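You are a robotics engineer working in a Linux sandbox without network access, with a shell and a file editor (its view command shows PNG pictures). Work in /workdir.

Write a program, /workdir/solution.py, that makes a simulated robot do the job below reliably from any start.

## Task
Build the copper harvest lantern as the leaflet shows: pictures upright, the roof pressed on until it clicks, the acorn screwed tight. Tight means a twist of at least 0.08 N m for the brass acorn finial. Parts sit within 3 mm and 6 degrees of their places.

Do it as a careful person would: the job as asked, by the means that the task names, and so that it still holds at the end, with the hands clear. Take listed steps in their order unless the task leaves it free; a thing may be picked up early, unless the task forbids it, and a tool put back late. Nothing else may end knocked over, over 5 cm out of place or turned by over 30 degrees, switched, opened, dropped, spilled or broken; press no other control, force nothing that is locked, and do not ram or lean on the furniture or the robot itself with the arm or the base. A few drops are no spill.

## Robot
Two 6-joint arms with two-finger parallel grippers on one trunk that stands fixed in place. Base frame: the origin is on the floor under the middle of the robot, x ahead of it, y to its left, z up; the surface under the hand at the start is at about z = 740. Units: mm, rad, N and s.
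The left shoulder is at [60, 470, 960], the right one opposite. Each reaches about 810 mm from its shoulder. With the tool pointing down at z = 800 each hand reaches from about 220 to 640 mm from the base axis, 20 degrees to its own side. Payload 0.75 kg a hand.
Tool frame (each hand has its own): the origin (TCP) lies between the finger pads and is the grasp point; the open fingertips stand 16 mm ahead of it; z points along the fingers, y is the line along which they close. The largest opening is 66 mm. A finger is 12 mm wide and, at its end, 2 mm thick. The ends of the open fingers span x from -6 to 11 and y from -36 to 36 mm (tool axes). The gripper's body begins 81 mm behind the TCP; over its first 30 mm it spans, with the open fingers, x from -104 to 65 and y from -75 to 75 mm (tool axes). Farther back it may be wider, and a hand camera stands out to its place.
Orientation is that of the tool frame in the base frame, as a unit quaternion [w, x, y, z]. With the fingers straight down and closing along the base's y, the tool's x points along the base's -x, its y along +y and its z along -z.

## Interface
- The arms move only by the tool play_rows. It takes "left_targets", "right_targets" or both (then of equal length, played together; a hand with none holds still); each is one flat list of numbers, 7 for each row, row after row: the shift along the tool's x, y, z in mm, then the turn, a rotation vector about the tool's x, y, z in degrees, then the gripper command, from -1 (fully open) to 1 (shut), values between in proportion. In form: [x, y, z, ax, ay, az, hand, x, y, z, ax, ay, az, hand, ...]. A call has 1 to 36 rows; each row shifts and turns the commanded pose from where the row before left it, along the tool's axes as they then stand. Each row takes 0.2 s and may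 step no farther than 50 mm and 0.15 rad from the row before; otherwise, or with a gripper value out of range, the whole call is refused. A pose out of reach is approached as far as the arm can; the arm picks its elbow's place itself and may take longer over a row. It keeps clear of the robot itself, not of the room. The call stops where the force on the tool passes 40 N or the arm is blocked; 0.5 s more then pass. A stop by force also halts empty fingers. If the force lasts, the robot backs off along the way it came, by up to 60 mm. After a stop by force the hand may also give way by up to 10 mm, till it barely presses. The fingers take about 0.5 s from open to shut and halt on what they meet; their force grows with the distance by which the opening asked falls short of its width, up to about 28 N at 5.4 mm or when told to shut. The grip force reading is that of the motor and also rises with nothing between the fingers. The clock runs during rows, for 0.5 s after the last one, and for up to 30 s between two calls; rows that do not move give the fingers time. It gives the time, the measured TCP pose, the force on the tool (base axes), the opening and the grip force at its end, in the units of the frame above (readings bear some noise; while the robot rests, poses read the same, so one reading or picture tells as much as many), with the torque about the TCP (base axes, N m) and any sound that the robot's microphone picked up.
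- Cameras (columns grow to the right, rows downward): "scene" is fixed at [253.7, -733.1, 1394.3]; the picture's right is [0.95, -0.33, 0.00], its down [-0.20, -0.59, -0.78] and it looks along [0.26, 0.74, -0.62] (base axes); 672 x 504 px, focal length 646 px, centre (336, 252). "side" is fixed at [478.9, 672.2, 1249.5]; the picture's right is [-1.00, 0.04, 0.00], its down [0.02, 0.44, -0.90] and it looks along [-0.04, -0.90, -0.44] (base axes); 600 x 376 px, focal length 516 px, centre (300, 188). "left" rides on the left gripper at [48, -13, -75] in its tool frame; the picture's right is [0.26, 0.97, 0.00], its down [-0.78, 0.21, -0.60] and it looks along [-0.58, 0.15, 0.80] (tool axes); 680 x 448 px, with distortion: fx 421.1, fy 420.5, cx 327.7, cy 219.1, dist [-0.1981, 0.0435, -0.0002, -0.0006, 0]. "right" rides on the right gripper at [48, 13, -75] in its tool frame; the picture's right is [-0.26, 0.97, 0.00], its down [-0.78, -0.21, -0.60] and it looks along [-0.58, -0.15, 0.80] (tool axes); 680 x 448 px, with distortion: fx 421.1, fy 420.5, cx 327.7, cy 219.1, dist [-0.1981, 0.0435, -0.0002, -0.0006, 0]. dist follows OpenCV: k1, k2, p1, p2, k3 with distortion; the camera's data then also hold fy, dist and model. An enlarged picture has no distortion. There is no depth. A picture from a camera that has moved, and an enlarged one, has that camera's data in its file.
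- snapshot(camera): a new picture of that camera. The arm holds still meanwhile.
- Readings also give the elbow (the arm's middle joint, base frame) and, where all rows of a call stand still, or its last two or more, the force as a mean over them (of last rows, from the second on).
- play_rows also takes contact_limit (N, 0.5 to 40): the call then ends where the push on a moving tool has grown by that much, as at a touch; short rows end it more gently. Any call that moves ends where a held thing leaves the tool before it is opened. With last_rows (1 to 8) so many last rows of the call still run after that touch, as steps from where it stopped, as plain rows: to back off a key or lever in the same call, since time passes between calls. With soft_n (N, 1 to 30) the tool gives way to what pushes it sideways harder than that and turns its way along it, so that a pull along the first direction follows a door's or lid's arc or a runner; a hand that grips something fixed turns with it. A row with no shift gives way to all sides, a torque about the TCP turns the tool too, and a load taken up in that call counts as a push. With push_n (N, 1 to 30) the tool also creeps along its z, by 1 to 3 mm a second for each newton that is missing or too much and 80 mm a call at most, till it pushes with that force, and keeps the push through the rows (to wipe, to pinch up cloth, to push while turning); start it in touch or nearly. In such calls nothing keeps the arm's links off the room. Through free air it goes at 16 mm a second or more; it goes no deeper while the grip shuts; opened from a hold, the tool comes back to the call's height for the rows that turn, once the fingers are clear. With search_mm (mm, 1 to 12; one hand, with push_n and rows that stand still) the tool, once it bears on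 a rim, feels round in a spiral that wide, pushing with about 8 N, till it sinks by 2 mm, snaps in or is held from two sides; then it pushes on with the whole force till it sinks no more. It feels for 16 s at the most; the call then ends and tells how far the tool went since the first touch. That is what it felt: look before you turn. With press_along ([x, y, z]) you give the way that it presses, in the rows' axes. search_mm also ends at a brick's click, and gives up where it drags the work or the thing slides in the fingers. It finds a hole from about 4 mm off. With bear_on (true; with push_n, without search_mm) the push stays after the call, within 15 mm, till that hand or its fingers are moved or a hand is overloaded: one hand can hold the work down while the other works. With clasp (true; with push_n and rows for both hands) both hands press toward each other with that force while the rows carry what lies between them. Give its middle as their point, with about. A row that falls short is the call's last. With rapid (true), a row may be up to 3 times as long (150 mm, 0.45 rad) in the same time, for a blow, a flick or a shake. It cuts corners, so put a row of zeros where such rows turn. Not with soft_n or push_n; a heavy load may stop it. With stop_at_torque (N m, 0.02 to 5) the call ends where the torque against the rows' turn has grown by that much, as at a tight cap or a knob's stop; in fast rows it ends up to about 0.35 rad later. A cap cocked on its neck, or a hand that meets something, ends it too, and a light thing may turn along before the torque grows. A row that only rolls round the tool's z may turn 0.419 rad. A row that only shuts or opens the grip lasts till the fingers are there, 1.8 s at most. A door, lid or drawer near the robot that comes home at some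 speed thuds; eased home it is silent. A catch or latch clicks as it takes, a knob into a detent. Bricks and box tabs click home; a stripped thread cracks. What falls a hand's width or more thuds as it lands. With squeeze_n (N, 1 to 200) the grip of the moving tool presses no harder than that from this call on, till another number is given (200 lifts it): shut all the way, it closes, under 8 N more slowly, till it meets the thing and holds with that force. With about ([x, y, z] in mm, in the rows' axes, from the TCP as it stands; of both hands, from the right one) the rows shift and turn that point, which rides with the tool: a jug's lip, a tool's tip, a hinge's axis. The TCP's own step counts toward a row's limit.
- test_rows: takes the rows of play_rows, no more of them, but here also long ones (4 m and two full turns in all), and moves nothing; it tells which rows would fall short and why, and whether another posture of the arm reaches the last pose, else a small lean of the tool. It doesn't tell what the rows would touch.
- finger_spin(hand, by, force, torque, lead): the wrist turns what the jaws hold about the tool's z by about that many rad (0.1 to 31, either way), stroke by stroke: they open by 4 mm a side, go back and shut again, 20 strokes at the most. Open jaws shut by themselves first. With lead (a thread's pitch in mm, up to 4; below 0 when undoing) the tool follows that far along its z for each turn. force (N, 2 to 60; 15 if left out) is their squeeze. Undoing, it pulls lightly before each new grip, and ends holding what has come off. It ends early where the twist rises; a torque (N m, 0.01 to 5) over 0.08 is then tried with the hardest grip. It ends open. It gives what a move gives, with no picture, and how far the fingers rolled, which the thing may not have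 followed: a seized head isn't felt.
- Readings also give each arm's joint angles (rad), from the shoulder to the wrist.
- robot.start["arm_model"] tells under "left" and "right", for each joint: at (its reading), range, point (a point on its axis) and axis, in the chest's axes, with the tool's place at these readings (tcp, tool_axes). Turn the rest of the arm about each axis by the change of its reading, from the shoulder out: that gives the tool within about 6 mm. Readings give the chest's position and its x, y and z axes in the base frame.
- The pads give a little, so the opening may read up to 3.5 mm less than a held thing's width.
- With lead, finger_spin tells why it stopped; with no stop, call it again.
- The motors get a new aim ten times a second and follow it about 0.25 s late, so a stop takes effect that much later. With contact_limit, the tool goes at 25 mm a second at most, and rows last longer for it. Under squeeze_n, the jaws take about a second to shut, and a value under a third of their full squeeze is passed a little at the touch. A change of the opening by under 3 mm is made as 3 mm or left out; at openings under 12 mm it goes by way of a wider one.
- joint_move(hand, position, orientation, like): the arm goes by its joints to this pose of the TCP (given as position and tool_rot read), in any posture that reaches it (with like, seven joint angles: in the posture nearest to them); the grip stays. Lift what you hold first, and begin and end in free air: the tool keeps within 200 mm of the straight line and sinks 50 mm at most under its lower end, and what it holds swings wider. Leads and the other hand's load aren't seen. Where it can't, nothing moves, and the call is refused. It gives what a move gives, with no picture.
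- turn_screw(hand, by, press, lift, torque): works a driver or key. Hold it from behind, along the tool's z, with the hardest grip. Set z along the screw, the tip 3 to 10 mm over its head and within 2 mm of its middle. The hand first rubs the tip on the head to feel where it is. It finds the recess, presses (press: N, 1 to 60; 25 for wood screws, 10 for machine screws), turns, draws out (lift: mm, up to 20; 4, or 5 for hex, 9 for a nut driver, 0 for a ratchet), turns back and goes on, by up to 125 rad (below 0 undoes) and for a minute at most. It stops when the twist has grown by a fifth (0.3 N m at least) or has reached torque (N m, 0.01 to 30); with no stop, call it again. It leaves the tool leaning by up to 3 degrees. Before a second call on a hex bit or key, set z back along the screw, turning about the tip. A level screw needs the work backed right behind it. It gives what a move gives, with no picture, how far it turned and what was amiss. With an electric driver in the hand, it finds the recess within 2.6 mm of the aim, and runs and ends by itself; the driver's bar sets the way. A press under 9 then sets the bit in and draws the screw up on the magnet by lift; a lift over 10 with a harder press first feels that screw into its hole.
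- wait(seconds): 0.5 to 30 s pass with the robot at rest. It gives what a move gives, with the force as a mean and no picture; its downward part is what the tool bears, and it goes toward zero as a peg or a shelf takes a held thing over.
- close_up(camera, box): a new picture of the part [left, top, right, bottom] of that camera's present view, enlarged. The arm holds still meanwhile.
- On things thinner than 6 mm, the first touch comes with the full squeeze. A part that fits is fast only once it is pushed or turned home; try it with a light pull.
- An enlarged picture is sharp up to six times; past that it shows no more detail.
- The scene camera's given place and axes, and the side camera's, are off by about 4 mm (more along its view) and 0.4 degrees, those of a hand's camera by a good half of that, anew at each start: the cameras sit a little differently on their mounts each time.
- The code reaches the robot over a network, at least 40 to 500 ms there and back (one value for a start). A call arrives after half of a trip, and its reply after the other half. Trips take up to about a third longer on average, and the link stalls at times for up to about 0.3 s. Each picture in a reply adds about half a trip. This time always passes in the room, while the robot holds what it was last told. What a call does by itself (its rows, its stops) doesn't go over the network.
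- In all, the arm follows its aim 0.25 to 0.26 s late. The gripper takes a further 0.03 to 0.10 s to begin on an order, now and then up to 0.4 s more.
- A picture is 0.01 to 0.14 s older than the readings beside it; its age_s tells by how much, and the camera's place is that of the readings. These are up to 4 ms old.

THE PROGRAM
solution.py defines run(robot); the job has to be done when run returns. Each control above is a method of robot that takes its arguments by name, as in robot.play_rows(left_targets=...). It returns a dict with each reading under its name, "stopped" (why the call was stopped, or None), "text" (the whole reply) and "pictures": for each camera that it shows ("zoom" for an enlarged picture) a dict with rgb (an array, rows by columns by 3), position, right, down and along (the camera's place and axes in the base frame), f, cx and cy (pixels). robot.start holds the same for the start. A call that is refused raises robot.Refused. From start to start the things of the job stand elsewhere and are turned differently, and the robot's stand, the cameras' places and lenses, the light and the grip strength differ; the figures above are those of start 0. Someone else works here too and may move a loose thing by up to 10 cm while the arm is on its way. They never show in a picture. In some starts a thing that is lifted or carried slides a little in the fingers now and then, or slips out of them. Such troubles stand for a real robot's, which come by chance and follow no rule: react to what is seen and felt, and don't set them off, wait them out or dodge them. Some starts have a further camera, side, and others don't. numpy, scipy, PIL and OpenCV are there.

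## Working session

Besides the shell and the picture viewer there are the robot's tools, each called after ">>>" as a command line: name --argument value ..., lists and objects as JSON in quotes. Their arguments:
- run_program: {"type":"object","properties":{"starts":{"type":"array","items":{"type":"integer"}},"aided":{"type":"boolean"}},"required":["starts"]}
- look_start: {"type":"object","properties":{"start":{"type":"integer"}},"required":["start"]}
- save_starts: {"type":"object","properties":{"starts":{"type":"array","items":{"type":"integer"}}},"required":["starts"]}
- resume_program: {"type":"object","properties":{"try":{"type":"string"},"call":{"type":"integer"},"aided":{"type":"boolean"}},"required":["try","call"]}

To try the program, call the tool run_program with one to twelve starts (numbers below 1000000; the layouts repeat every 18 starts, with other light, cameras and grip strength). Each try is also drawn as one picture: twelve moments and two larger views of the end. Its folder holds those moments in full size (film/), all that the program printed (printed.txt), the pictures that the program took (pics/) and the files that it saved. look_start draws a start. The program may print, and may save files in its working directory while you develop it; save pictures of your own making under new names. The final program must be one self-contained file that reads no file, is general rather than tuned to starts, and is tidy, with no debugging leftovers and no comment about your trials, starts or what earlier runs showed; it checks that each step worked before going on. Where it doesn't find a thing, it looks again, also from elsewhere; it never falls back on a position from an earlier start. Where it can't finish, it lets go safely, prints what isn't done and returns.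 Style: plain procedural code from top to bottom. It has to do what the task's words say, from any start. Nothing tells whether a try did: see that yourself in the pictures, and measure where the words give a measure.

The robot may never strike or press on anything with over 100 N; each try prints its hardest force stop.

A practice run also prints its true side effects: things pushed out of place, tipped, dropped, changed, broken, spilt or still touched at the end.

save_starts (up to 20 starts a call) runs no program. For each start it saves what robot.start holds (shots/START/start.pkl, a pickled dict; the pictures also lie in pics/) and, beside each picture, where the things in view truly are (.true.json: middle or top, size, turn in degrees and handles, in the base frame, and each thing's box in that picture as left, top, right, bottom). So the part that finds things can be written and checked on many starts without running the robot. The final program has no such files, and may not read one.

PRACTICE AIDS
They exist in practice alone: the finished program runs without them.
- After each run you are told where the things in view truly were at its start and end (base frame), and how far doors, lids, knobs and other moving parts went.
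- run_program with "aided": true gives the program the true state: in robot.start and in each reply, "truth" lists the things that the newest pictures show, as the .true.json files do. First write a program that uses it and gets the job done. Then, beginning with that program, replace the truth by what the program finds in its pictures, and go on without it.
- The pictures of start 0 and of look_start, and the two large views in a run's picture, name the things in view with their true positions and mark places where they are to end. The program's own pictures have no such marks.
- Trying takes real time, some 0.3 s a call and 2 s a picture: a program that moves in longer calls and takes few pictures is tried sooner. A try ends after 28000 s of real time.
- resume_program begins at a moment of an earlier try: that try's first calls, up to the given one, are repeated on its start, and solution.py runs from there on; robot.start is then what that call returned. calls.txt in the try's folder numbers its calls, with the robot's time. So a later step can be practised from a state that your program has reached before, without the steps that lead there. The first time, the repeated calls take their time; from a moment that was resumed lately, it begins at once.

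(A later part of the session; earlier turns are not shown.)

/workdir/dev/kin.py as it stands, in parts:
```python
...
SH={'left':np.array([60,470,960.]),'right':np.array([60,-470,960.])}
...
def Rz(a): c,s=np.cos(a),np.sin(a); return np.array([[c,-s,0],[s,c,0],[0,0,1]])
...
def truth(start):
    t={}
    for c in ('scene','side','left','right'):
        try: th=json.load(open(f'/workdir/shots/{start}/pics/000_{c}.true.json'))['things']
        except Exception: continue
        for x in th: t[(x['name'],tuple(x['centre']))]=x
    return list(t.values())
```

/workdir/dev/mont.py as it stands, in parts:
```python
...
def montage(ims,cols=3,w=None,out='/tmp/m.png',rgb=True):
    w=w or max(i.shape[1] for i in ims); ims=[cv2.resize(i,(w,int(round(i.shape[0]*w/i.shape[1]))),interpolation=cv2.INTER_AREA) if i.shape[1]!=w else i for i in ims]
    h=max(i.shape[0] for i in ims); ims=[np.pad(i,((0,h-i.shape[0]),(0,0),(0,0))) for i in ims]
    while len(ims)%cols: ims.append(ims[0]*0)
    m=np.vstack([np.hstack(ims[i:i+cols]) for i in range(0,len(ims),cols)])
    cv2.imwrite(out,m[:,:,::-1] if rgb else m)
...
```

```bash
cd /workdir; cat dev/vis.py dev/shapes.py
```

```text
import numpy as np, cv2
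from types import SimpleNamespace as NS
from scipy.spatial import ConvexHull
from kin import T,inv,rv,ex,Rx,Ry,Rz

def solid(points):
    """Convex solid: corners, face planes and edges with their two normals."""
    V=np.array(points,float); hull=ConvexHull(V); eq=hull.equations; edges=[]
    for f,(tri,near) in enumerate(zip(hull.simplices,hull.neighbors)):
        for k in range(3):
            g=near[k]
            if g>f and eq[f,:3]@eq[g,:3]<0.99999:
                a,b=sorted(np.delete(tri,k)); edges.append((a,b,f,g))
    edges.sort()
    planes=eq[np.sort(np.unique(eq.round(4),axis=0,return_index=True)[1])]
    e=np.array(edges)
    return NS(V=V,planes=planes,ends=e[:,:2],A=V[e[:,0]],B=V[e[:,1]],n1=eq[e[:,2],:3],n2=eq[e[:,3],:3],centre=(V.min(0)+V.max(0))/2,radius=np.linalg.norm(np.ptp(V,axis=0))/2)
def block(x0,x1,y0,y1,*levels):
    """levels: (z, inset)"""
    x0,x1=sorted((x0,x1)); y0,y1=sorted((y0,y1))
    return solid([(x,y,z) for z,i in levels for x in (x0+i,x1-i) for y in (y0+i,y1-i)])
def lathe(profile,n=40,a0=0,a1=2*np.pi):
    a=np.linspace(a0,a1,n+1)[:n if a1-a0>6 else n+1]
    return solid([(r*np.cos(t),r*np.sin(t),z) for r,z in profile for t in (a if r>0 else a[:1])])
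def hoop(profile,n=32):
    return [lathe(profile,1,2*np.pi*k/n,2*np.pi*(k+1)/n) for k in range(n)]
def inside(solids,P,owner):
    out=np.zeros(len(P),bool)
    for k,s in enumerate(solids): out|=((P@s.planes[:,:3].T+s.planes[:,3]).max(1)<0)&(owner!=k)
    return out
def model(solids,spacing=3.0):
    P,D,N1,N2,L,own,ref=[],[],[],[],[],[],[]; base=0
    for k,s in enumerate(solids):
        for a,b,n1,n2,e in zip(s.A,s.B,s.n1,s.n2,s.ends):
            l=np.linalg.norm(b-a); n=max(1,int(round(l/spacing)))
            for t in (np.arange(n)+.5)/n: P.append(a+(b-a)*t); D.append((b-a)/l); N1.append(n1); N2.append(n2); L.append(l/n/spacing); own.append(k); ref.append((e[0]+base,e[1]+base,t))
        base+=len(s.V)
    P,D,N1,N2,L,own,ref=map(np.array,(P,D,N1,N2,L,own,ref))
    c=(N1*N2).sum(1,keepdims=True); s=np.sqrt(1-c*c)
    past1=(N2-c*N1)/s; past2=(N1-c*N2)/s
    flat1=inside(solids,P+.3*past1-.1*N1,own); wall1=inside(solids,P+.3*past1+.1*N1,own)
    flat2=inside(solids,P+.3*past2-.1*N2,own); wall2=inside(solids,P+.3*past2+.1*N2,own)
    keep=~(flat1&~wall1)&~(flat2&~wall2)&~(flat1&flat2)
    N1,N2=np.where(flat2[:,None],N2,N1),np.where(flat1[:,None],N1,N2)
    V=np.vstack([s.V for s in solids])
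    return NS(solids=solids,P=P[keep],D=D[keep],N1=N1[keep],N2=N2[keep],L=np.minimum(L[keep],1),sharp=c[keep,0]<.8,ref=ref[keep],
              centre=(V.min(0)+V.max(0))/2,radius=np.linalg.norm(np.ptp(V,axis=0))/2,V=V)
def carry(M,P): return P@M[:3,:3].T+M[:3,3]
def hidden(solids,eye,P,far=None):
    """Which sight lines from eye to P pass through a solid."""
    ray=P-eye; length=np.linalg.norm(ray,axis=1); ray=ray/length[:,None]; out=np.zeros(len(P),bool)
    end=length-.4 if far is None else np.full(len(P),far)
    for s in solids:
        c=s.centre-eye; idx=np.nonzero(~out&(c@c-(ray@c)**2<s.radius**2))[0]
        if not len(idx): continue
        den=ray[idx]@s.planes[:,:3].T; num=-(s.planes[:,:3]@eye+s.planes[:,3]+.05)
        t=num/np.where(np.abs(den)<1e-9,1e-9,den)
        t0=np.where(den<=-1e-9,t,0).max(1); t1=np.minimum(np.where(den>-1e-9,t,1e9).min(1),end[idx])
        out[idx]=t0<t1
    return out
def make_view(pic,cam=None):
    rgb=pic['rgb'].astype(np.float32)
    C=T(np.c_[pic['right'],pic['down'],pic['along']],pic['position']); u,_,vt=np.linalg.svd(C[:3,:3]); C[:3,:3]=u@vt
    f,fy,cx,cy=pic['f'],pic.get('fy',pic['f']),pic['cx'],pic['cy']
    if 'dist' in pic:
        K=np.array([[f,0,cx-.5],[0,fy,cy-.5],[0,0,1]]); rgb=cv2.undistort(rgb,K,np.array(pic['dist'],float))
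    log=np.log(cv2.GaussianBlur(rgb,(0,0),.8)+12)
    return NS(rgb=rgb,log=log,f=np.array([f,fy]),c=np.array([cx-.5,cy-.5]),read=C,pose=C.copy(),size=rgb.shape[1::-1],cam=cam or pic.get('cam'))
def pixels(view,X):
    Y=(X-view.pose[:3,3])@view.pose[:3,:3]
    return Y[...,:2]/np.maximum(Y[...,2:],1)*view.f+view.c
def outline(view,thing,others=()):
    """Visible edge points of a thing: model point, picture normal, whether it is an outer edge, weight."""
    m=thing.model; eye=carry(inv(thing.pose),view.pose[:3,3]); ray=eye-m.P; ray/=np.linalg.norm(ray,axis=1,keepdims=True)
    a,b=(ray*m.N1).sum(1),(ray*m.N2).sum(1); rim=(a>0)!=(b>0)
    idx=np.nonzero(rim|((a>.1)&(b>.1)&m.sharp))[0]
    X=carry(thing.pose,m.P[idx]); u=pixels(view,X)
    ok=(u>4).all(1)&(u<np.array(view.size)-5).all(1)&((X-view.pose[:3,3])@view.pose[:3,2]>20)
    idx,X=idx[ok],X[ok]
    ok=~hidden(m.solids,eye,m.P[idx]+.1*(m.N1[idx]+m.N2[idx]))
    for o in others:
        if o is not thing:
            I=inv(o.pose); ok&=~hidden(o.model.solids,carry(I,view.pose[:3,3]),carry(I,X))
    idx,X=idx[ok],X[ok]; rim=rim[idx]
    mean=m.N1[idx]+m.N2[idx]; side=np.cross(m.D[idx],ray[idx]); span=np.linalg.norm(side,axis=1)
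    side=side*np.sign((side*mean).sum(1)+1e-9)[:,None]
    side=np.where(m.sharp[idx,None]|(span[:,None]>2),side,mean-(mean*ray[idx]).sum(1,keepdims=True)*ray[idx])
    side/=np.linalg.norm(side,axis=1,keepdims=True)+1e-9
    outer=rim&~hidden(m.solids,eye,m.P[idx]+1.5*side,far=5000)
    n=(side@thing.pose[:3,:3].T@view.pose[:3,:3])[:,:2]; n/=np.linalg.norm(n,axis=1,keepdims=True)+1e-9
    return NS(idx=idx,P=m.P[idx],u=pixels(view,X),n=n,outer=outer,rim=rim,w=m.L[idx]*span)
def sample(img,u):
    u=u.astype(np.float32); return cv2.remap(img,u[...,0],u[...,1],cv2.INTER_LINEAR,borderMode=cv2.BORDER_REPLICATE)
def find_edges(view,o,reach,outer_only):
    """Search along each normal; gives matched pixels and weights."""
    s=np.arange(-reach-2,reach+3); t=np.c_[-o.n[:,1],o.n[:,0]]
    line=o.u[:,None]+s[None,:,None]*o.n[:,None]
    prof=sum(sample(view.log,line+k*t[:,None]) for k in (-1.5,0,1.5))/3
    rgbp=np.exp(prof)
    warm=(rgbp[...,0]-rgbp[...,2]); 
    g=(rgbp[:,2:]-rgbp[:,:-2])/2; level=rgbp.mean(2).mean(1,keepdims=True)
    mag=np.linalg.norm(g,axis=2)/level
    w=prof[...,0]-prof[...,2]; fall=-(w[:,2:]-w[:,:-2])/2
    if outer_only: mag=np.where(fall>.012,np.minimum(mag,fall*6),0)
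    peak=(mag[:,1:-1]>=mag[:,:-2])&(mag[:,1:-1]>mag[:,2:])
    score=np.where(peak,np.sqrt(mag[:,1:-1])*np.exp(-.5*(s[2:-2]/(.7*reach))**2),0)
    k=score.argmax(1); i=np.arange(len(k)); a,b,c=mag[i,k],mag[i,k+1],mag[i,k+2]
    off=s[2:-2][k]+np.clip(.5*(a-c)/np.minimum(a-2*b+c,-1e-9),-.5,.5)
    weight=np.where(score[i,k]>0,np.clip((b-.02)/.06,0,1),0)*o.w
    if outer_only: weight=weight*o.outer
    return o.u+off[:,None]*o.n,weight
def rows_for(view,pose,P,n,u):
    X=carry(pose,P); R=view.pose[:3,:3]; Y=(X-view.pose[:3,3])@R
    r=((Y[:,:2]/Y[:,2:]*view.f+view.c-u)*n).sum(1)
    nf=n*view.f; g=np.c_[nf/Y[:,2:],-(nf*Y[:,:2]).sum(1)/Y[:,2]**2]@R.T
    return r,g,X
def nudge(M,d): return T(ex(d[3:])@M[:3,:3],M[:3,3]+d[:3])
def draw(view,things,scale=1):
    im=cv2.resize(view.rgb.clip(0,255).astype(np.uint8),None,fx=scale,fy=scale,interpolation=cv2.INTER_CUBIC)
    for t in things:
        o=outline(view,t,things)
        for u,k in zip(o.u,o.outer): cv2.circle(im,tuple(np.round(((u+.5)*scale-.5)*8).astype(int)),6,(0,255,0) if k else (0,255,255),-1,cv2.LINE_AA,3)
    return im
def shift_search(view,things,reach):
    w=view.log[...,0]-view.log[...,2]; w=cv2.GaussianBlur(w,(0,0),2)
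    gx,gy=np.gradient(w,axis=1),np.gradient(w,axis=0); m=np.hypot(gx,gy)+.02; gx/=m; gy/=m
    kx=np.zeros_like(w); ky=np.zeros_like(w)
    for t in things:
        o=outline(view,t,things); u=o.u[o.outer].round().astype(int)
        np.add.at(kx,(u[:,1],u[:,0]),-o.n[o.outer,0]*o.w[o.outer]); np.add.at(ky,(u[:,1],u[:,0]),-o.n[o.outer,1]*o.w[o.outer])
    pad=lambda a:np.pad(a,reach)
    sc=cv2.matchTemplate(pad(gx),kx,cv2.TM_CCORR)+cv2.matchTemplate(pad(gy),ky,cv2.TM_CCORR)
    d=np.array(np.unravel_index(sc.argmax(),sc.shape))[::-1]-reach
    view.pose=view.pose@T(ex([d[1]/view.f[1],-d[0]/view.f[0],0])); return d
from vis import *
PAR=dict(frame=dict(bx=62,by=50,bz=16,bc=2.2,ox=54.9,oy=42.9,c=9.2,l=4.65,t=4.6,top=128,ch=4,ci=.85,ro=24.2,ri=21.2,rz=21.5),
 roof=dict(x=59.5,y=47.5,e=9.9,z1=33.3,tx=18.2,ty=18.2,cx=17.6,cy=17.6,z2=56.3,sr=2.6,top=65),
 candle=dict(r=19.9,h=72.5,fr=5,fz=82.7,top=94),
 ring=dict(ro=28.,ri=22.4,z0=.1,z1=11.6),
 acorn=dict(r0=10.,r1=13.25,z1=2.7,z2=11.8,r3=12.3,r4=12.3,z4=17,r5=10.2,z5=26.2,r6=5.2,z6=32,top=36),
 holder=dict(x=54.9,y=75,z=24,z0=8,s=2.7,p=38,o=0.),
 wide=dict(x=44.3,t=1.8,h=110,b=7.05),narrow=dict(x=32.3,t=1.8,h=110,b=7.05))
def build(name,p,spacing=3.):
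    p=NS(**p)
    if name=='frame':
        k=p.bc; ar=[(1-np.cos(t),1-np.sin(t)) for t in np.radians([0,30,60,90])]
        S=[solid([(a*(p.bx-k*max(i,u)),b*(p.by-k*max(i,v)),z) for a in(1,-1) for b in(1,-1) for u,v in((0,.6),(.6,0)) for i,j in ar for z in(k*j,p.bz-k*j)])]
        lv=((p.bz,0),(p.top-p.ch,0),(p.top,p.ci))
        for a in(1,-1):
            for b in(1,-1):
                x,y=p.ox-p.c,p.oy-p.c
                for x0,x1,y0,y1 in((x,p.ox,y,p.oy),(x-p.l,x,p.oy-p.t,p.oy),(p.ox-p.t,p.ox,y-p.l,y),(x-p.l,x,y-p.l,y)):
                    S.append(block(a*x0,a*x1,b*y0,b*y1,*lv))
        S+=hoop([(p.ro,p.bz),(p.ro,p.rz),(p.ri,p.rz),(p.ri,p.bz)])
    if name=='roof':
        S=[solid([(a*x,b*y,z) for x,y,z in((p.x,p.y,0),(p.x,p.y,p.e),(p.tx,p.ty,p.z1)) for a in(1,-1) for b in(1,-1)]),
           block(-p.cx,p.cx,-p.cy,p.cy,(p.z1-1,0),(p.z2,0)),lathe([(p.sr,p.z2),(p.sr,p.top)],12)]
    if name=='candle':
        S=[lathe([(p.r,0),(p.r,p.h)]),lathe([(1.5,p.h-3),(p.fr,p.fz),(0,p.top)],12)]
    if name=='ring':
        m=(p.ro+p.ri)/2; S=hoop([(p.ro,p.z0+2),(p.ro,p.z1-2),(m,p.z1),(p.ri,p.z1-2),(p.ri,p.z0+2),(m,p.z0)])
    if name=='acorn':
        S=[lathe([(p.r0,0),(p.r1,p.z1),(p.r1,p.z2)],24),lathe([(p.r3,p.z2),(p.r4,p.z4),(p.r5,p.z5),(p.r6,p.z6),(0,p.top)],24)]
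    if name=='holder':
        ys=[-p.y]+[p.o+p.p*k+s for k in(-1.5,-.5,.5,1.5) for s in(-p.s,p.s)]+[p.y]
        S=[block(-p.x,p.x,-p.y,p.y,(0,0),(p.z0,0))]+[block(-p.x,p.x,a,b,(p.z0,0),(p.z,0)) for a,b in zip(ys[::2],ys[1::2])]
    if name in('wide','narrow'):
        S=[block(a,b,-p.t,p.t,(c,0),(d,0)) for a,b,c,d in((-p.x,p.b-p.x,0,p.h),(p.x-p.b,p.x,0,p.h),(p.b-p.x,p.x-p.b,0,p.b),(p.b-p.x,p.x-p.b,p.h-p.b,p.h))]
    return model(S,spacing)
NAMES={'frame':'frame','candle':'candle','ring':'ring','roof':'roof','finial':'acorn','holder':'holder'}
def true_things(th,models):
    out=[]
    for t in th:
        w=t['name'].split(); n=w[0] if w[-1]=='pane' else NAMES[w[-1]]; y=np.radians(t['yaw']); R=Rz(y)
        if n=='acorn' and t['tilt']>45: R=Rz(y)@Ry(np.radians(t['tilt']))
        out.append(NS(name=n,model=models[n],pose=T(R,np.array(t['centre'])-R[:,2]*t['size'][2]/2)))
    return out
```

```bash
cd /workdir; cat dev/ba.py dev/t4.py dev/t5.py dev/t9.py dev/mont.py; cat solution.py; ls shots/0 shots/0/pics; cat shots/0/pics/000_scene.true.json
```

```text
from shapes import *; from kin import *; from mont import montage
import copy
def bundle(views,things,PAR,free,schedule,camsig=(8,.05),verbose=True):
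    """dev: joint fit of camera groups, thing poses and shape parameters"""
    groups=sorted(set(v.group for v in views),key=str); gi={g:6*i for i,g in enumerate(groups)}; n=6*len(groups)
    ti={id(t):n+6*i for i,t in enumerate(things)}; n+=6*len(things); pi={k:n+i for i,k in enumerate(free)}; n+=len(free)
    P0=copy.deepcopy(PAR)
    for t in things:
        if not hasattr(t,'prior'): t.prior=t.pose.copy()
    for reach_mm,outer,shape in schedule:
        M={nm:build(nm,PAR[nm],2.) for nm in set(t.name for t in things)}; dP={}
        for t in things: t.model=M[t.name]
        if shape:
          for nm,k in free:
            p=dict(PAR[nm]); p[k]+=.01; dV=(build(nm,p,50).V-M[nm].V)/.01; r=M[nm].ref; a,b=r[:,0].astype(int),r[:,1].astype(int)
            dP[nm,k]=dV[a]*(1-r[:,2:])+dV[b]*r[:,2:]
        H=np.zeros((n,n)); g=np.zeros(n); stats=[]
        for v in views:
            rs=[]
            for t in things:
                dist=np.linalg.norm(carry(t.pose,t.model.centre)-v.pose[:3,3]); ppm=v.f[0]/dist
                o=outline(v,t,things)
                if len(o.u)<8: continue
                u,w=find_edges(v,o,int(max(2,np.ceil(reach_mm*ppm))),outer)
                dark=sample(v.rgb,(o.u-o.n*2)[None])[0]; dark2=sample(v.rgb,(o.u+o.n*3)[None])[0]
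                for dk in(dark,dark2): w=w*~((dk.max(1)<90)&(dk[:,0]-dk[:,2]<.18*dk[:,0]+3))
                r,gw,X=rows_for(v,t.pose,o.P,o.n,u); sig=max(.5,.25*ppm); c=max(sig*1.5,reach_mm*ppm/2.5)
                w=w/(1+(r/c)**2)**2/sig**2/8
                J=np.zeros((len(r),n)); J[:,ti[id(t)]:ti[id(t)]+6]=np.c_[gw,np.cross(X-t.pose[:3,3],gw)]
                J[:,gi[v.group]:gi[v.group]+6]=-np.c_[gw,np.cross(X-v.pose[:3,3],gw)]
                for (nm,k),d in dP.items():
                    if nm==t.name: J[:,pi[nm,k]]=((d[o.idx]@t.pose[:3,:3].T)*gw).sum(1)
                H+=J.T@(J*w[:,None]); g+=J.T@(w*r); rs+=list((r/ppm)[w>0])
            stats.append(np.median(np.abs(rs)) if rs else 0)
        def prior(i,M_,M0,s):
            e=np.r_[M_[:3,3]-M0[:3,3],rv(M_[:3,:3]@M0[:3,:3].T)]; W=1/np.array(s)**2; H[i:i+6,i:i+6]+=np.diag(W); g[i:i+6]+=W*e
        for gp in groups:
            v=next(v for v in views if v.group==gp); prior(gi[gp],v.pose,v.read,[camsig[0]]*3+[camsig[1]]*3)
        for t in things: prior(ti[id(t)],t.pose,t.prior,t.sig)
        for (nm,k),i in pi.items(): H[i,i]+=1/4; g[i]+=(PAR[nm][k]-P0[nm][k])/4*shape
        d=-np.linalg.solve(H,g)
        for v in views: v.pose=nudge(v.pose,d[gi[v.group]:gi[v.group]+6])
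        for t in things: t.pose=nudge(t.pose,d[ti[id(t)]:ti[id(t)]+6])
        for (nm,k),i in pi.items(): PAR[nm][k]+=d[i]
        if verbose: print(reach_mm,np.round(np.mean(stats),3),np.round(np.max(stats),2))
    return stats
from kin import *
from scipy.optimize import least_squares
np.set_printoptions(precision=2,suppress=True,linewidth=200)
def grav(h,q):
    # unit gravity lever terms per joint
    def U(q):
        M=fk(h,q); tcp=M[:3,3]; w=tcp-L3*M[:3,2]; e=L1*np.cos(q[1]+BEND); g=tcp-110*M[:3,2]-10*M[:3,0]
        return .8*e*.6+1.0*(e+960+w[2])/2+1.0*g[2]
    return np.array([(U(q+1e-4*np.eye(6)[j])-U(q))/1e-4 for j in range(6)])/1000
for st in (2,5):
    D=pickle.load(open(f'cal{st}.pkl','rb'))
    for h in SH:
        d=[x for x in D if x['cam']==h]
        for x in d:
            x['P']=pose(x['reading'],h)
        mount=inv(d[0]['P'])@d[0]['read']; 
        ms=[inv(x['P'])@x['read'] for x in d]; mount=T(Rot.from_matrix([m[:3,:3] for m in ms]).mean().as_matrix(),np.mean([m[:3,3] for m in ms],0))
        if st==2: print(h,mount.round(4).tolist())
        for x in d:
            x['q']=ik(h,x['read']@inv(mount)); x['g']=grav(h,x['q']); x['s']=np.sign(x['q']-x['frm'])
        def res(p,use):
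            out=[]
            for x in d:
                dq=p[6:12]*('o' in use)+p[12:18]*x['g']*('g' in use)+p[18:24]*x['s']*('s' in use)+p[24:30]*np.tanh(x['g']/.02)*('b' in use)+p[36:42]*(x['q']-[.8,.3,1.3,0,1.5,0])*('k' in use)
                C=T(ex(p[33:36]),SH[h]+p[30:33])@T(None,-SH[h])@fk(h,x['q']+dq) if 'w' in use else fk(h,x['q']+dq)
                C=C@T(ex(p[3:6]),p[:3])@mount
                out+=list(C[:3,3]-x['pose'][:3,3])+list(rv(C[:3,:3]@x['pose'][:3,:3].T)*250)
            return np.r_[out,p*.01]
        for use in('','o','og','ogs','ogb','ogk','ogw','ogsbkw'):
            r=least_squares(res,np.zeros(42),args=(use,),loss='soft_l1',f_scale=1.,x_scale=np.r_[[1]*3,[.01]*27,[1]*3,[.01]*9]); p=r.x; e=np.abs(res(p,use)[:-42]).reshape(-1,6)
            print(st,h,use.ljust(6),'med',np.median(e[:,:3]).round(2),np.degrees(np.median(e[:,3:])/250).round(2),'p90',np.percentile(e[:,:3],90).round(2),np.degrees(np.percentile(e[:,3:],90)/250).round(2),'mount',p[:3],np.degrees(p[3:6]),*[f'{k} {np.degrees(p[a:a+6])}' for k,a in(('o',6),('g',12),('s',18),('b',24),('k',36)) if k in use and (len(use)<3 or k==use[2])])
from kin import *
from scipy.optimize import least_squares
np.set_printoptions(precision=2,suppress=True,linewidth=220)
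exec(open('t4.py').read().split('for st in')[0])
def fk2(h,q,l):
    s=SG[h]; R=Rz(s*q[0])@Ry(q[1]); p=SH[h]+R@np.array([(L1+l[0])*np.sin(BEND),l[2],(L1+l[0])*np.cos(BEND)])
    R=R@Ry(q[2]-np.pi/2); p=p+R[:,0]*(L2+l[1])
    R=R@Rx(s*q[3])@Ry(q[4])@Rx(s*q[5]); p=p+R[:,0]*L3
    return T(R@TOOL,p)
for st in (2,5):
    D=pickle.load(open(f'cal{st}.pkl','rb'))
    for h in SH:
        d=[x for x in D if x['cam']==h and x['res']<.4]
        ms=[inv(pose(x['reading'],h))@x['read'] for x in d]; mount=T(Rot.from_matrix([m[:3,:3] for m in ms]).mean().as_matrix(),np.mean([m[:3,3] for m in ms],0))
        print(mount[:3,3])
        for x in d: x['q']=ik(h,x['read']@inv(mount)); x['g']=grav(h,x['q'])
        def res(p,use):
            out=[]
            for x in d:
                dq=p[6:12]+p[12:18]*x['g']*('g' in use)
                C=T(ex(p[21:24]*('r' in use)),SH[h]+p[18:21]*('t' in use))@T(None,-SH[h])@fk2(h,x['q']+dq,p[24:27]*('l' in use))
                C=C@T(ex(p[3:6]),p[:3])@mount
                out+=list(C[:3,3]-x['pose'][:3,3])+list(rv(C[:3,:3]@x['pose'][:3,:3].T)*250)
            return np.r_[out,.3*p/sc]
        sc=np.r_[[4]*3,[.005]*3,[.05]*6,[.03]*6,[5]*3,[.01]*3,[3]*3]
        for use in('t','l','r','tr','tg','tl','trgl'):
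            r=least_squares(res,np.zeros(27),args=(use,),loss='soft_l1',f_scale=.5,x_scale=sc); p=r.x; e=np.abs(res(p,use)[:-27]).reshape(-1,6)
            print(st,h,use.ljust(4),'cost',round(r.cost,1),'p90',np.percentile(e[:,:3],90).round(2),np.degrees(np.percentile(e[:,3:],90)/250).round(2),'m',p[:3],np.degrees(p[3:6]),'o',np.degrees(p[6:12]),*[f'{k} {(np.degrees(p[a:b]) if k in "gr" else p[a:b])}' for k,a,b in(('g',12,18),('t',18,21),('r',21,24),('l',24,27)) if k in use])
from ba import *
from scipy.optimize import least_squares
np.set_printoptions(precision=2,suppress=True,linewidth=200)
items=[]
for st in range(18):
    s=pickle.load(open(f'../shots/{st}/start.pkl','rb'))
    for h in SH: v=make_view(s['pictures'][h]); v.mount=inv(pose(s,h))@v.read; v.w=66; v.key=(st,h); items.append(v)
d=pickle.load(open('../runs/007_start2/data.pkl','rb'))['pics']
for p,w in zip(d[1:3],(49.5,33)):
    v=make_view(p); v.mount=[x for x in items if x.key==(2,'right')][0].mount; v.w=p['reading']['right_gripper_width']; v.key=(2,'right'); items.append(v)
keys=sorted(set(v.key for v in items))
print('given mount mean',np.mean([v.mount[:3,3]*[1,np.sign(v.mount[1,3]),1] for v in items],0),np.std([v.mount[:3,3]*[1,np.sign(v.mount[1,3]),1] for v in items],0))
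# tip: x0,x1,yin,yout at z=16 ; base at z=-24
f=np.array([-2,8,0,1.5,-16,22,2.5,16.])
def verts(f,w,s): return np.array([(x,s*(w/2+y),z) for (a,z) in((f[:4],16),(f[4:],-24)) for x in a[:2] for y in a[2:]])
off={k:np.zeros(6) for k in keys}
for it,reach in enumerate([25,20,14,10,6,4,3,3]):
    obs=[]
    for v in items:
        v.pose=nudge(v.mount,off[v.key])
        for s in(1,-1):
            m=model([solid(verts(f,v.w,s))],1.); o=outline(v,NS(model=m,pose=np.eye(4))); k=o.outer&(o.P[:,2]>-14)
            ss=np.arange(-reach-1,reach+2); pr=sample(v.log,o.u[k][:,None]+ss[None,:,None]*o.n[k][:,None]); pr=np.exp(pr).mean(2); g=pr[:,2:]-pr[:,:-2]
            j=np.clip(g.argmax(1),1,g.shape[1]-2); i=np.arange(len(j)); a,b,c=g[i,j-1],g[i,j],g[i,j+1]; e=ss[1:-1][j]+np.clip(.5*(a-c)/np.minimum(a-2*b+c,-1e-9),-.5,.5); ok=b>25
            obs.append((v,s,m.ref[o.idx[k]][ok],o.n[k][ok],(o.u[k]+e[:,None]*o.n[k])[ok]))
    def res(p):
        out=[]
        for v,s,ref,n,u in obs:
            V=verts(p[:8],v.w,s); P=V[ref[:,0].astype(int)]*(1-ref[:,2:])+V[ref[:,1].astype(int)]*ref[:,2:]
            i=8+6*keys.index(v.key); v.pose=nudge(v.mount,p[i:i+6]); out.append(((pixels(v,P)-u)*n).sum(1))
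        return np.concatenate(out+[p[8:]/np.tile([2.5]*3+[.003]*3,len(keys))*1.5,(p[:8]-f)*.3])
    r=least_squares(res,np.r_[f,np.concatenate([off[k] for k in keys])],loss='soft_l1',f_scale=max(.5,reach/6),max_nfev=4,x_scale='jac'); f=r.x[:8]
    for i,k in enumerate(keys): off[k]=r.x[8+6*i:14+6*i]
    print(reach,f,np.median(np.abs(r.fun)))
print(np.std([off[k][:3] for k in keys],0),np.mean([off[k][:3] for k in keys],0))
for k in[(2,'left'),(2,'right'),(5,'left'),(5,'right')]: print(k,off[k][:3],np.degrees(off[k][3:]))
import sys,pickle,cv2,numpy as np,glob
def montage(ims,cols=3,w=None,out='/tmp/m.png',rgb=True):
    w=w or max(i.shape[1] for i in ims); ims=[cv2.resize(i,(w,int(round(i.shape[0]*w/i.shape[1]))),interpolation=cv2.INTER_AREA) if i.shape[1]!=w else i for i in ims]
    h=max(i.shape[0] for i in ims); ims=[np.pad(i,((0,h-i.shape[0]),(0,0),(0,0))) for i in ims]
    while len(ims)%cols: ims.append(ims[0]*0)
    m=np.vstack([np.hstack(ims[i:i+cols]) for i in range(0,len(ims),cols)])
    cv2.imwrite(out,m[:,:,::-1] if rgb else m)
if __name__=='__main__':
    d=pickle.load(open(glob.glob(f'/workdir/runs/{sys.argv[1]}*/data.pkl')[0],'rb'))
    idx=eval(sys.argv[2]) if len(sys.argv)>2 else range(len(d['pics']))
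    print([(i,p['cam'],p['tag']) for i,p in enumerate(d['pics'])] if len(sys.argv)<3 else len(d['pics']))
    montage([d['pics'][i]['rgb'] for i in idx],int(sys.argv[3]) if len(sys.argv)>3 else 3,int(sys.argv[4]) if len(sys.argv)>4 else None)
import sys; sys.path.insert(0,'/workdir/dev')
from mot import *
def run(robot):
    b=Bot(robot); rad=np.radians
    b.jmove('left',down([300,650,1100],rad(30)))
    X=np.array([420,-200,1000.]); b.jmove('right',down(X,0))
    for g in(-1,-.5,0,.5,1):
        b.hand('right',g); print(g,b.last['right_gripper_width'],b.last['right_grip_force']); b.snap('right','own')
    b.hand('right',-1)
    M=look_from('left',X+[0,0,60],330,rad(-75),rad(3)); print(ik('left',M),M[:3,3]); b.jmove('left',M)
    for yaw,g in((15,-1),(-75,-1),(-75,1),(105,-1),(60,-1)):
        b.jmove('right',down(X,rad(yaw))); b.hand('right',g); b.hand('right',g)
        b.zoom('left',[130,30,530,410],'grip')
        p=robot.start['pictures']['scene']; u=project(p,X+[0,0,60])[0]; b.zoom('scene',[u[0]-110,max(0,u[1]-100),u[0]+110,u[1]+100],'grip')
    b.save()
shots/0:
pics
start.pkl

shots/0/pics:
000_left.json
000_left.png
000_left.true.json
000_right.json
000_right.png
000_right.true.json
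000_scene.json
000_scene.png
000_scene.true.json
000_side.json
000_side.png
000_side.true.json
{"time_s": 0.0, "things": [{"name": "copper lantern frame", "centre": [433.0, -64.0, 804.0], "size": [124.0, 100.0, 128.0], "yaw": -108.0, "tilt": 0, "foot_top_z": [740.0, 868.0], "box": [267, 218, 339, 341]}, {"name": "slim flameless candle", "centre": [303.0, -191.0, 787.0], "size": [40.0, 40.0, 94.0], "yaw": 74.0, "tilt": 0, "foot_top_z": [740.0, 834.0], "box": [213, 348, 251, 411]}, {"name": "red berry ring", "centre": [483.0, 68.0, 746.0], "size": [58.0, 58.0, 12.0], "yaw": 41.0, "tilt": 0, "foot_top_z": [740.0, 752.0], "box": [292, 236, 323, 262]}, {"name": "wide pumpkin pane", "centre": [543.0, -274.0, 803.0], "size": [89.0, 4.0, 110.0], "yaw": -110.0, "tilt": 2, "foot_top_z": [748.0, 858.0], "box": [433, 306, 448, 422]}, {"name": "wide pumpkin pane", "centre": [471.0, -248.0, 803.0], "size": [89.0, 4.0, 110.0], "yaw": -110.0, "tilt": 2, "foot_top_z": [748.0, 858.0], "box": [373, 306, 379, 422]}, {"name": "narrow leaf pane", "centre": [507.0, -261.0, 803.0], "size": [65.0, 4.0, 110.0], "yaw": -110.0, "tilt": 2, "foot_top_z": [748.0, 858.0], "box": [404, 313, 412, 414]}, {"name": "narrow leaf pane", "centre": [436.0, -234.0, 803.0], "size": [65.0, 4.0, 110.0], "yaw": -110.0, "tilt": 2, "foot_top_z": [748.0, 858.0], "box": [341, 312, 349, 413]}, {"name": "copper lantern roof", "centre": [625.0, 83.0, 772.0], "size": [119.0, 95.0, 65.0], "yaw": -98.0, "tilt": 0, "foot_top_z": [740.0, 805.0], "box": [352, 195, 424, 253]}, {"name": "brass acorn finial", "centre": [638.0, -207.0, 752.0], "size": [27.0, 27.0, 36.0], "yaw": 47.0, "tilt": 97, "foot_top_z": [734.0, 770.0], "box": [466, 327, 491, 351]}, {"name": "pane holder", "centre": [491.0, -255.0, 752.0], "size": [110.0, 150.0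, 24.0], "yaw": -110.0, "tilt": 0, "foot_top_z": [740.0, 764.0], "box": [331, 352, 458, 434]}]}
```

View /workdir/start0/pics/000_scene.png

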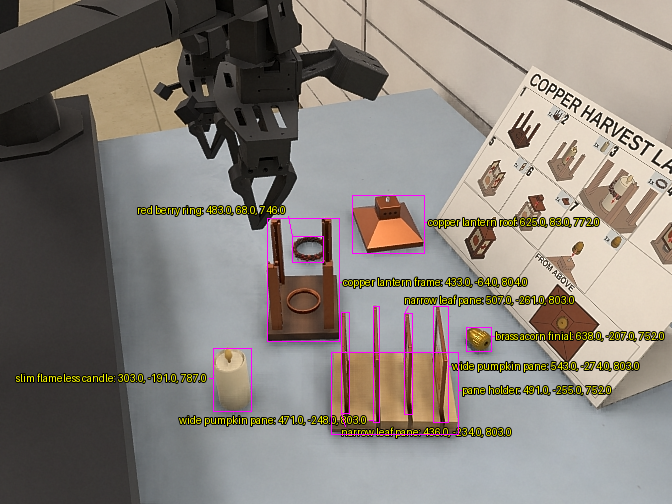

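```bash
cd /workdir/dev; cat > lay.py <<'E'
from kin import *
import cv2
ims=[]
for st in range(18):
    im=np.full((330,560,3),255,np.uint8); s=.5
    px=lambda p:(int(280-p[1]*s),int(330-(p[0]-150)*s))
    for h in SH:
        cv2.circle(im,px(SH[h]),int(590*s),(200,200,200),1)
    line=[]
    for t in truth(st):
        n=t['name']; c=np.array(t['centre']); R=Rz(np.radians(t['yaw'])); a,b,_=np.array(t['size'])/2
        col=(0,0,200) if 'frame' in n else (0,140,255) if 'roof' in n else (0,160,0) if 'holder' in n else (200,0,0) if 'candle' in n else (200,0,200) if 'ring' in n else (0,180,180) if 'acorn' in n else (0,0,0)
        if any(k in n for k in('candle','ring','acorn')): cv2.circle(im,px(c),int(a*s),col,2)
        else: cv2.polylines(im,[np.array([px(c+R@[i*a,j*b,0]) for i,j in((1,1),(1,-1),(-1,-1),(-1,1))])],True,col,1 if 'pane' in n and 'holder' not in n else 2)
        if 'pane' not in n or 'holder' in n: line.append(f"{n.split()[-1]}({c[0]:.0f},{c[1]:.0f},{t['yaw']:.0f})")
    cv2.putText(im,str(st),(5,25),0,.8,(0,0,0),2); cv2.rectangle(im,(0,0),(559,329),(0,0,0),1); ims.append(im); print(st,' '.join(sorted(line)))
from mont import montage
montage(ims,3,rgb=False)
E
python3 lay.py
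```

```text
0 candle(303,-191,74) finial(638,-207,47) frame(433,-64,-108) holder(491,-255,-110) ring(483,68,41) roof(625,83,-98)
1 candle(276,93,-42) finial(579,22,39) frame(458,52,-42) ring(551,213,6) roof(536,405,-162)
2 candle(333,217,-83) finial(574,-119,55) frame(476,32,67) holder(417,-135,-97) ring(333,-15,-74) roof(485,267,151)
3 candle(545,-132,30) finial(464,-45,-86) frame(329,78,114) ring(403,-146,-143) roof(556,107,-75)
4 candle(446,-115,-41) finial(418,7,-177) frame(586,-120,34) holder(526,-299,-74) ring(356,189,-36) roof(541,175,152)
5 candle(601,-100,83) finial(576,42,-139) frame(407,41,-132) holder(398,-166,-115) ring(374,259,-169) roof(608,277,67)
6 candle(566,-207,51) finial(430,-75,-124) frame(501,47,-84) holder(403,-196,-77) ring(495,190,-21) roof(360,67,82)
7 candle(593,433,77) finial(597,118,-15) frame(331,145,14) holder(485,-73,-124) ring(382,301,-141) roof(554,260,-117)
8 candle(640,-31,99) finial(371,248,92) frame(641,336,30) ring(454,206,-143) roof(382,51,-4)
9 candle(510,150,163) finial(540,-179,-154) frame(356,41,162) holder(579,-15,-105) ring(305,226,-93) roof(502,301,78)
10 candle(424,32,144) finial(358,-66,-127) frame(550,-1,-77) holder(428,-203,-75) ring(435,136,-27) roof(504,331,-144)
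11 candle(439,196,-61) finial(306,149,177) frame(417,94,-7) holder(508,-110,-93) ring(552,71,139) roof(615,299,-79)
12 candle(456,231,-135) finial(596,72,97) frame(252,204,-33) holder(393,14,-93) ring(601,304,2) roof(369,450,-173)
13 candle(284,20,-95) finial(390,94,94) frame(563,38,-13) holder(417,-198,-79) ring(432,227,146) roof(589,267,-148)
14 candle(633,304,-134) finial(407,154,-147) frame(313,-72,141) ring(492,293,152) roof(514,91,-142)
15 candle(460,178,-43) finial(319,63,-121) frame(583,141,-63) holder(500,-99,-58) ring(315,242,-48) roof(404,444,108)
16 candle(279,-70,122) finial(299,-139,-115) frame(518,60,-113) holder(546,-160,-99) ring(284,6,-7) roof(349,205,-161)
17 candle(581,-10,112) finial(596,115,-169) frame(409,48,-67) ring(357,366,-91) roof(593,282,-39)
```

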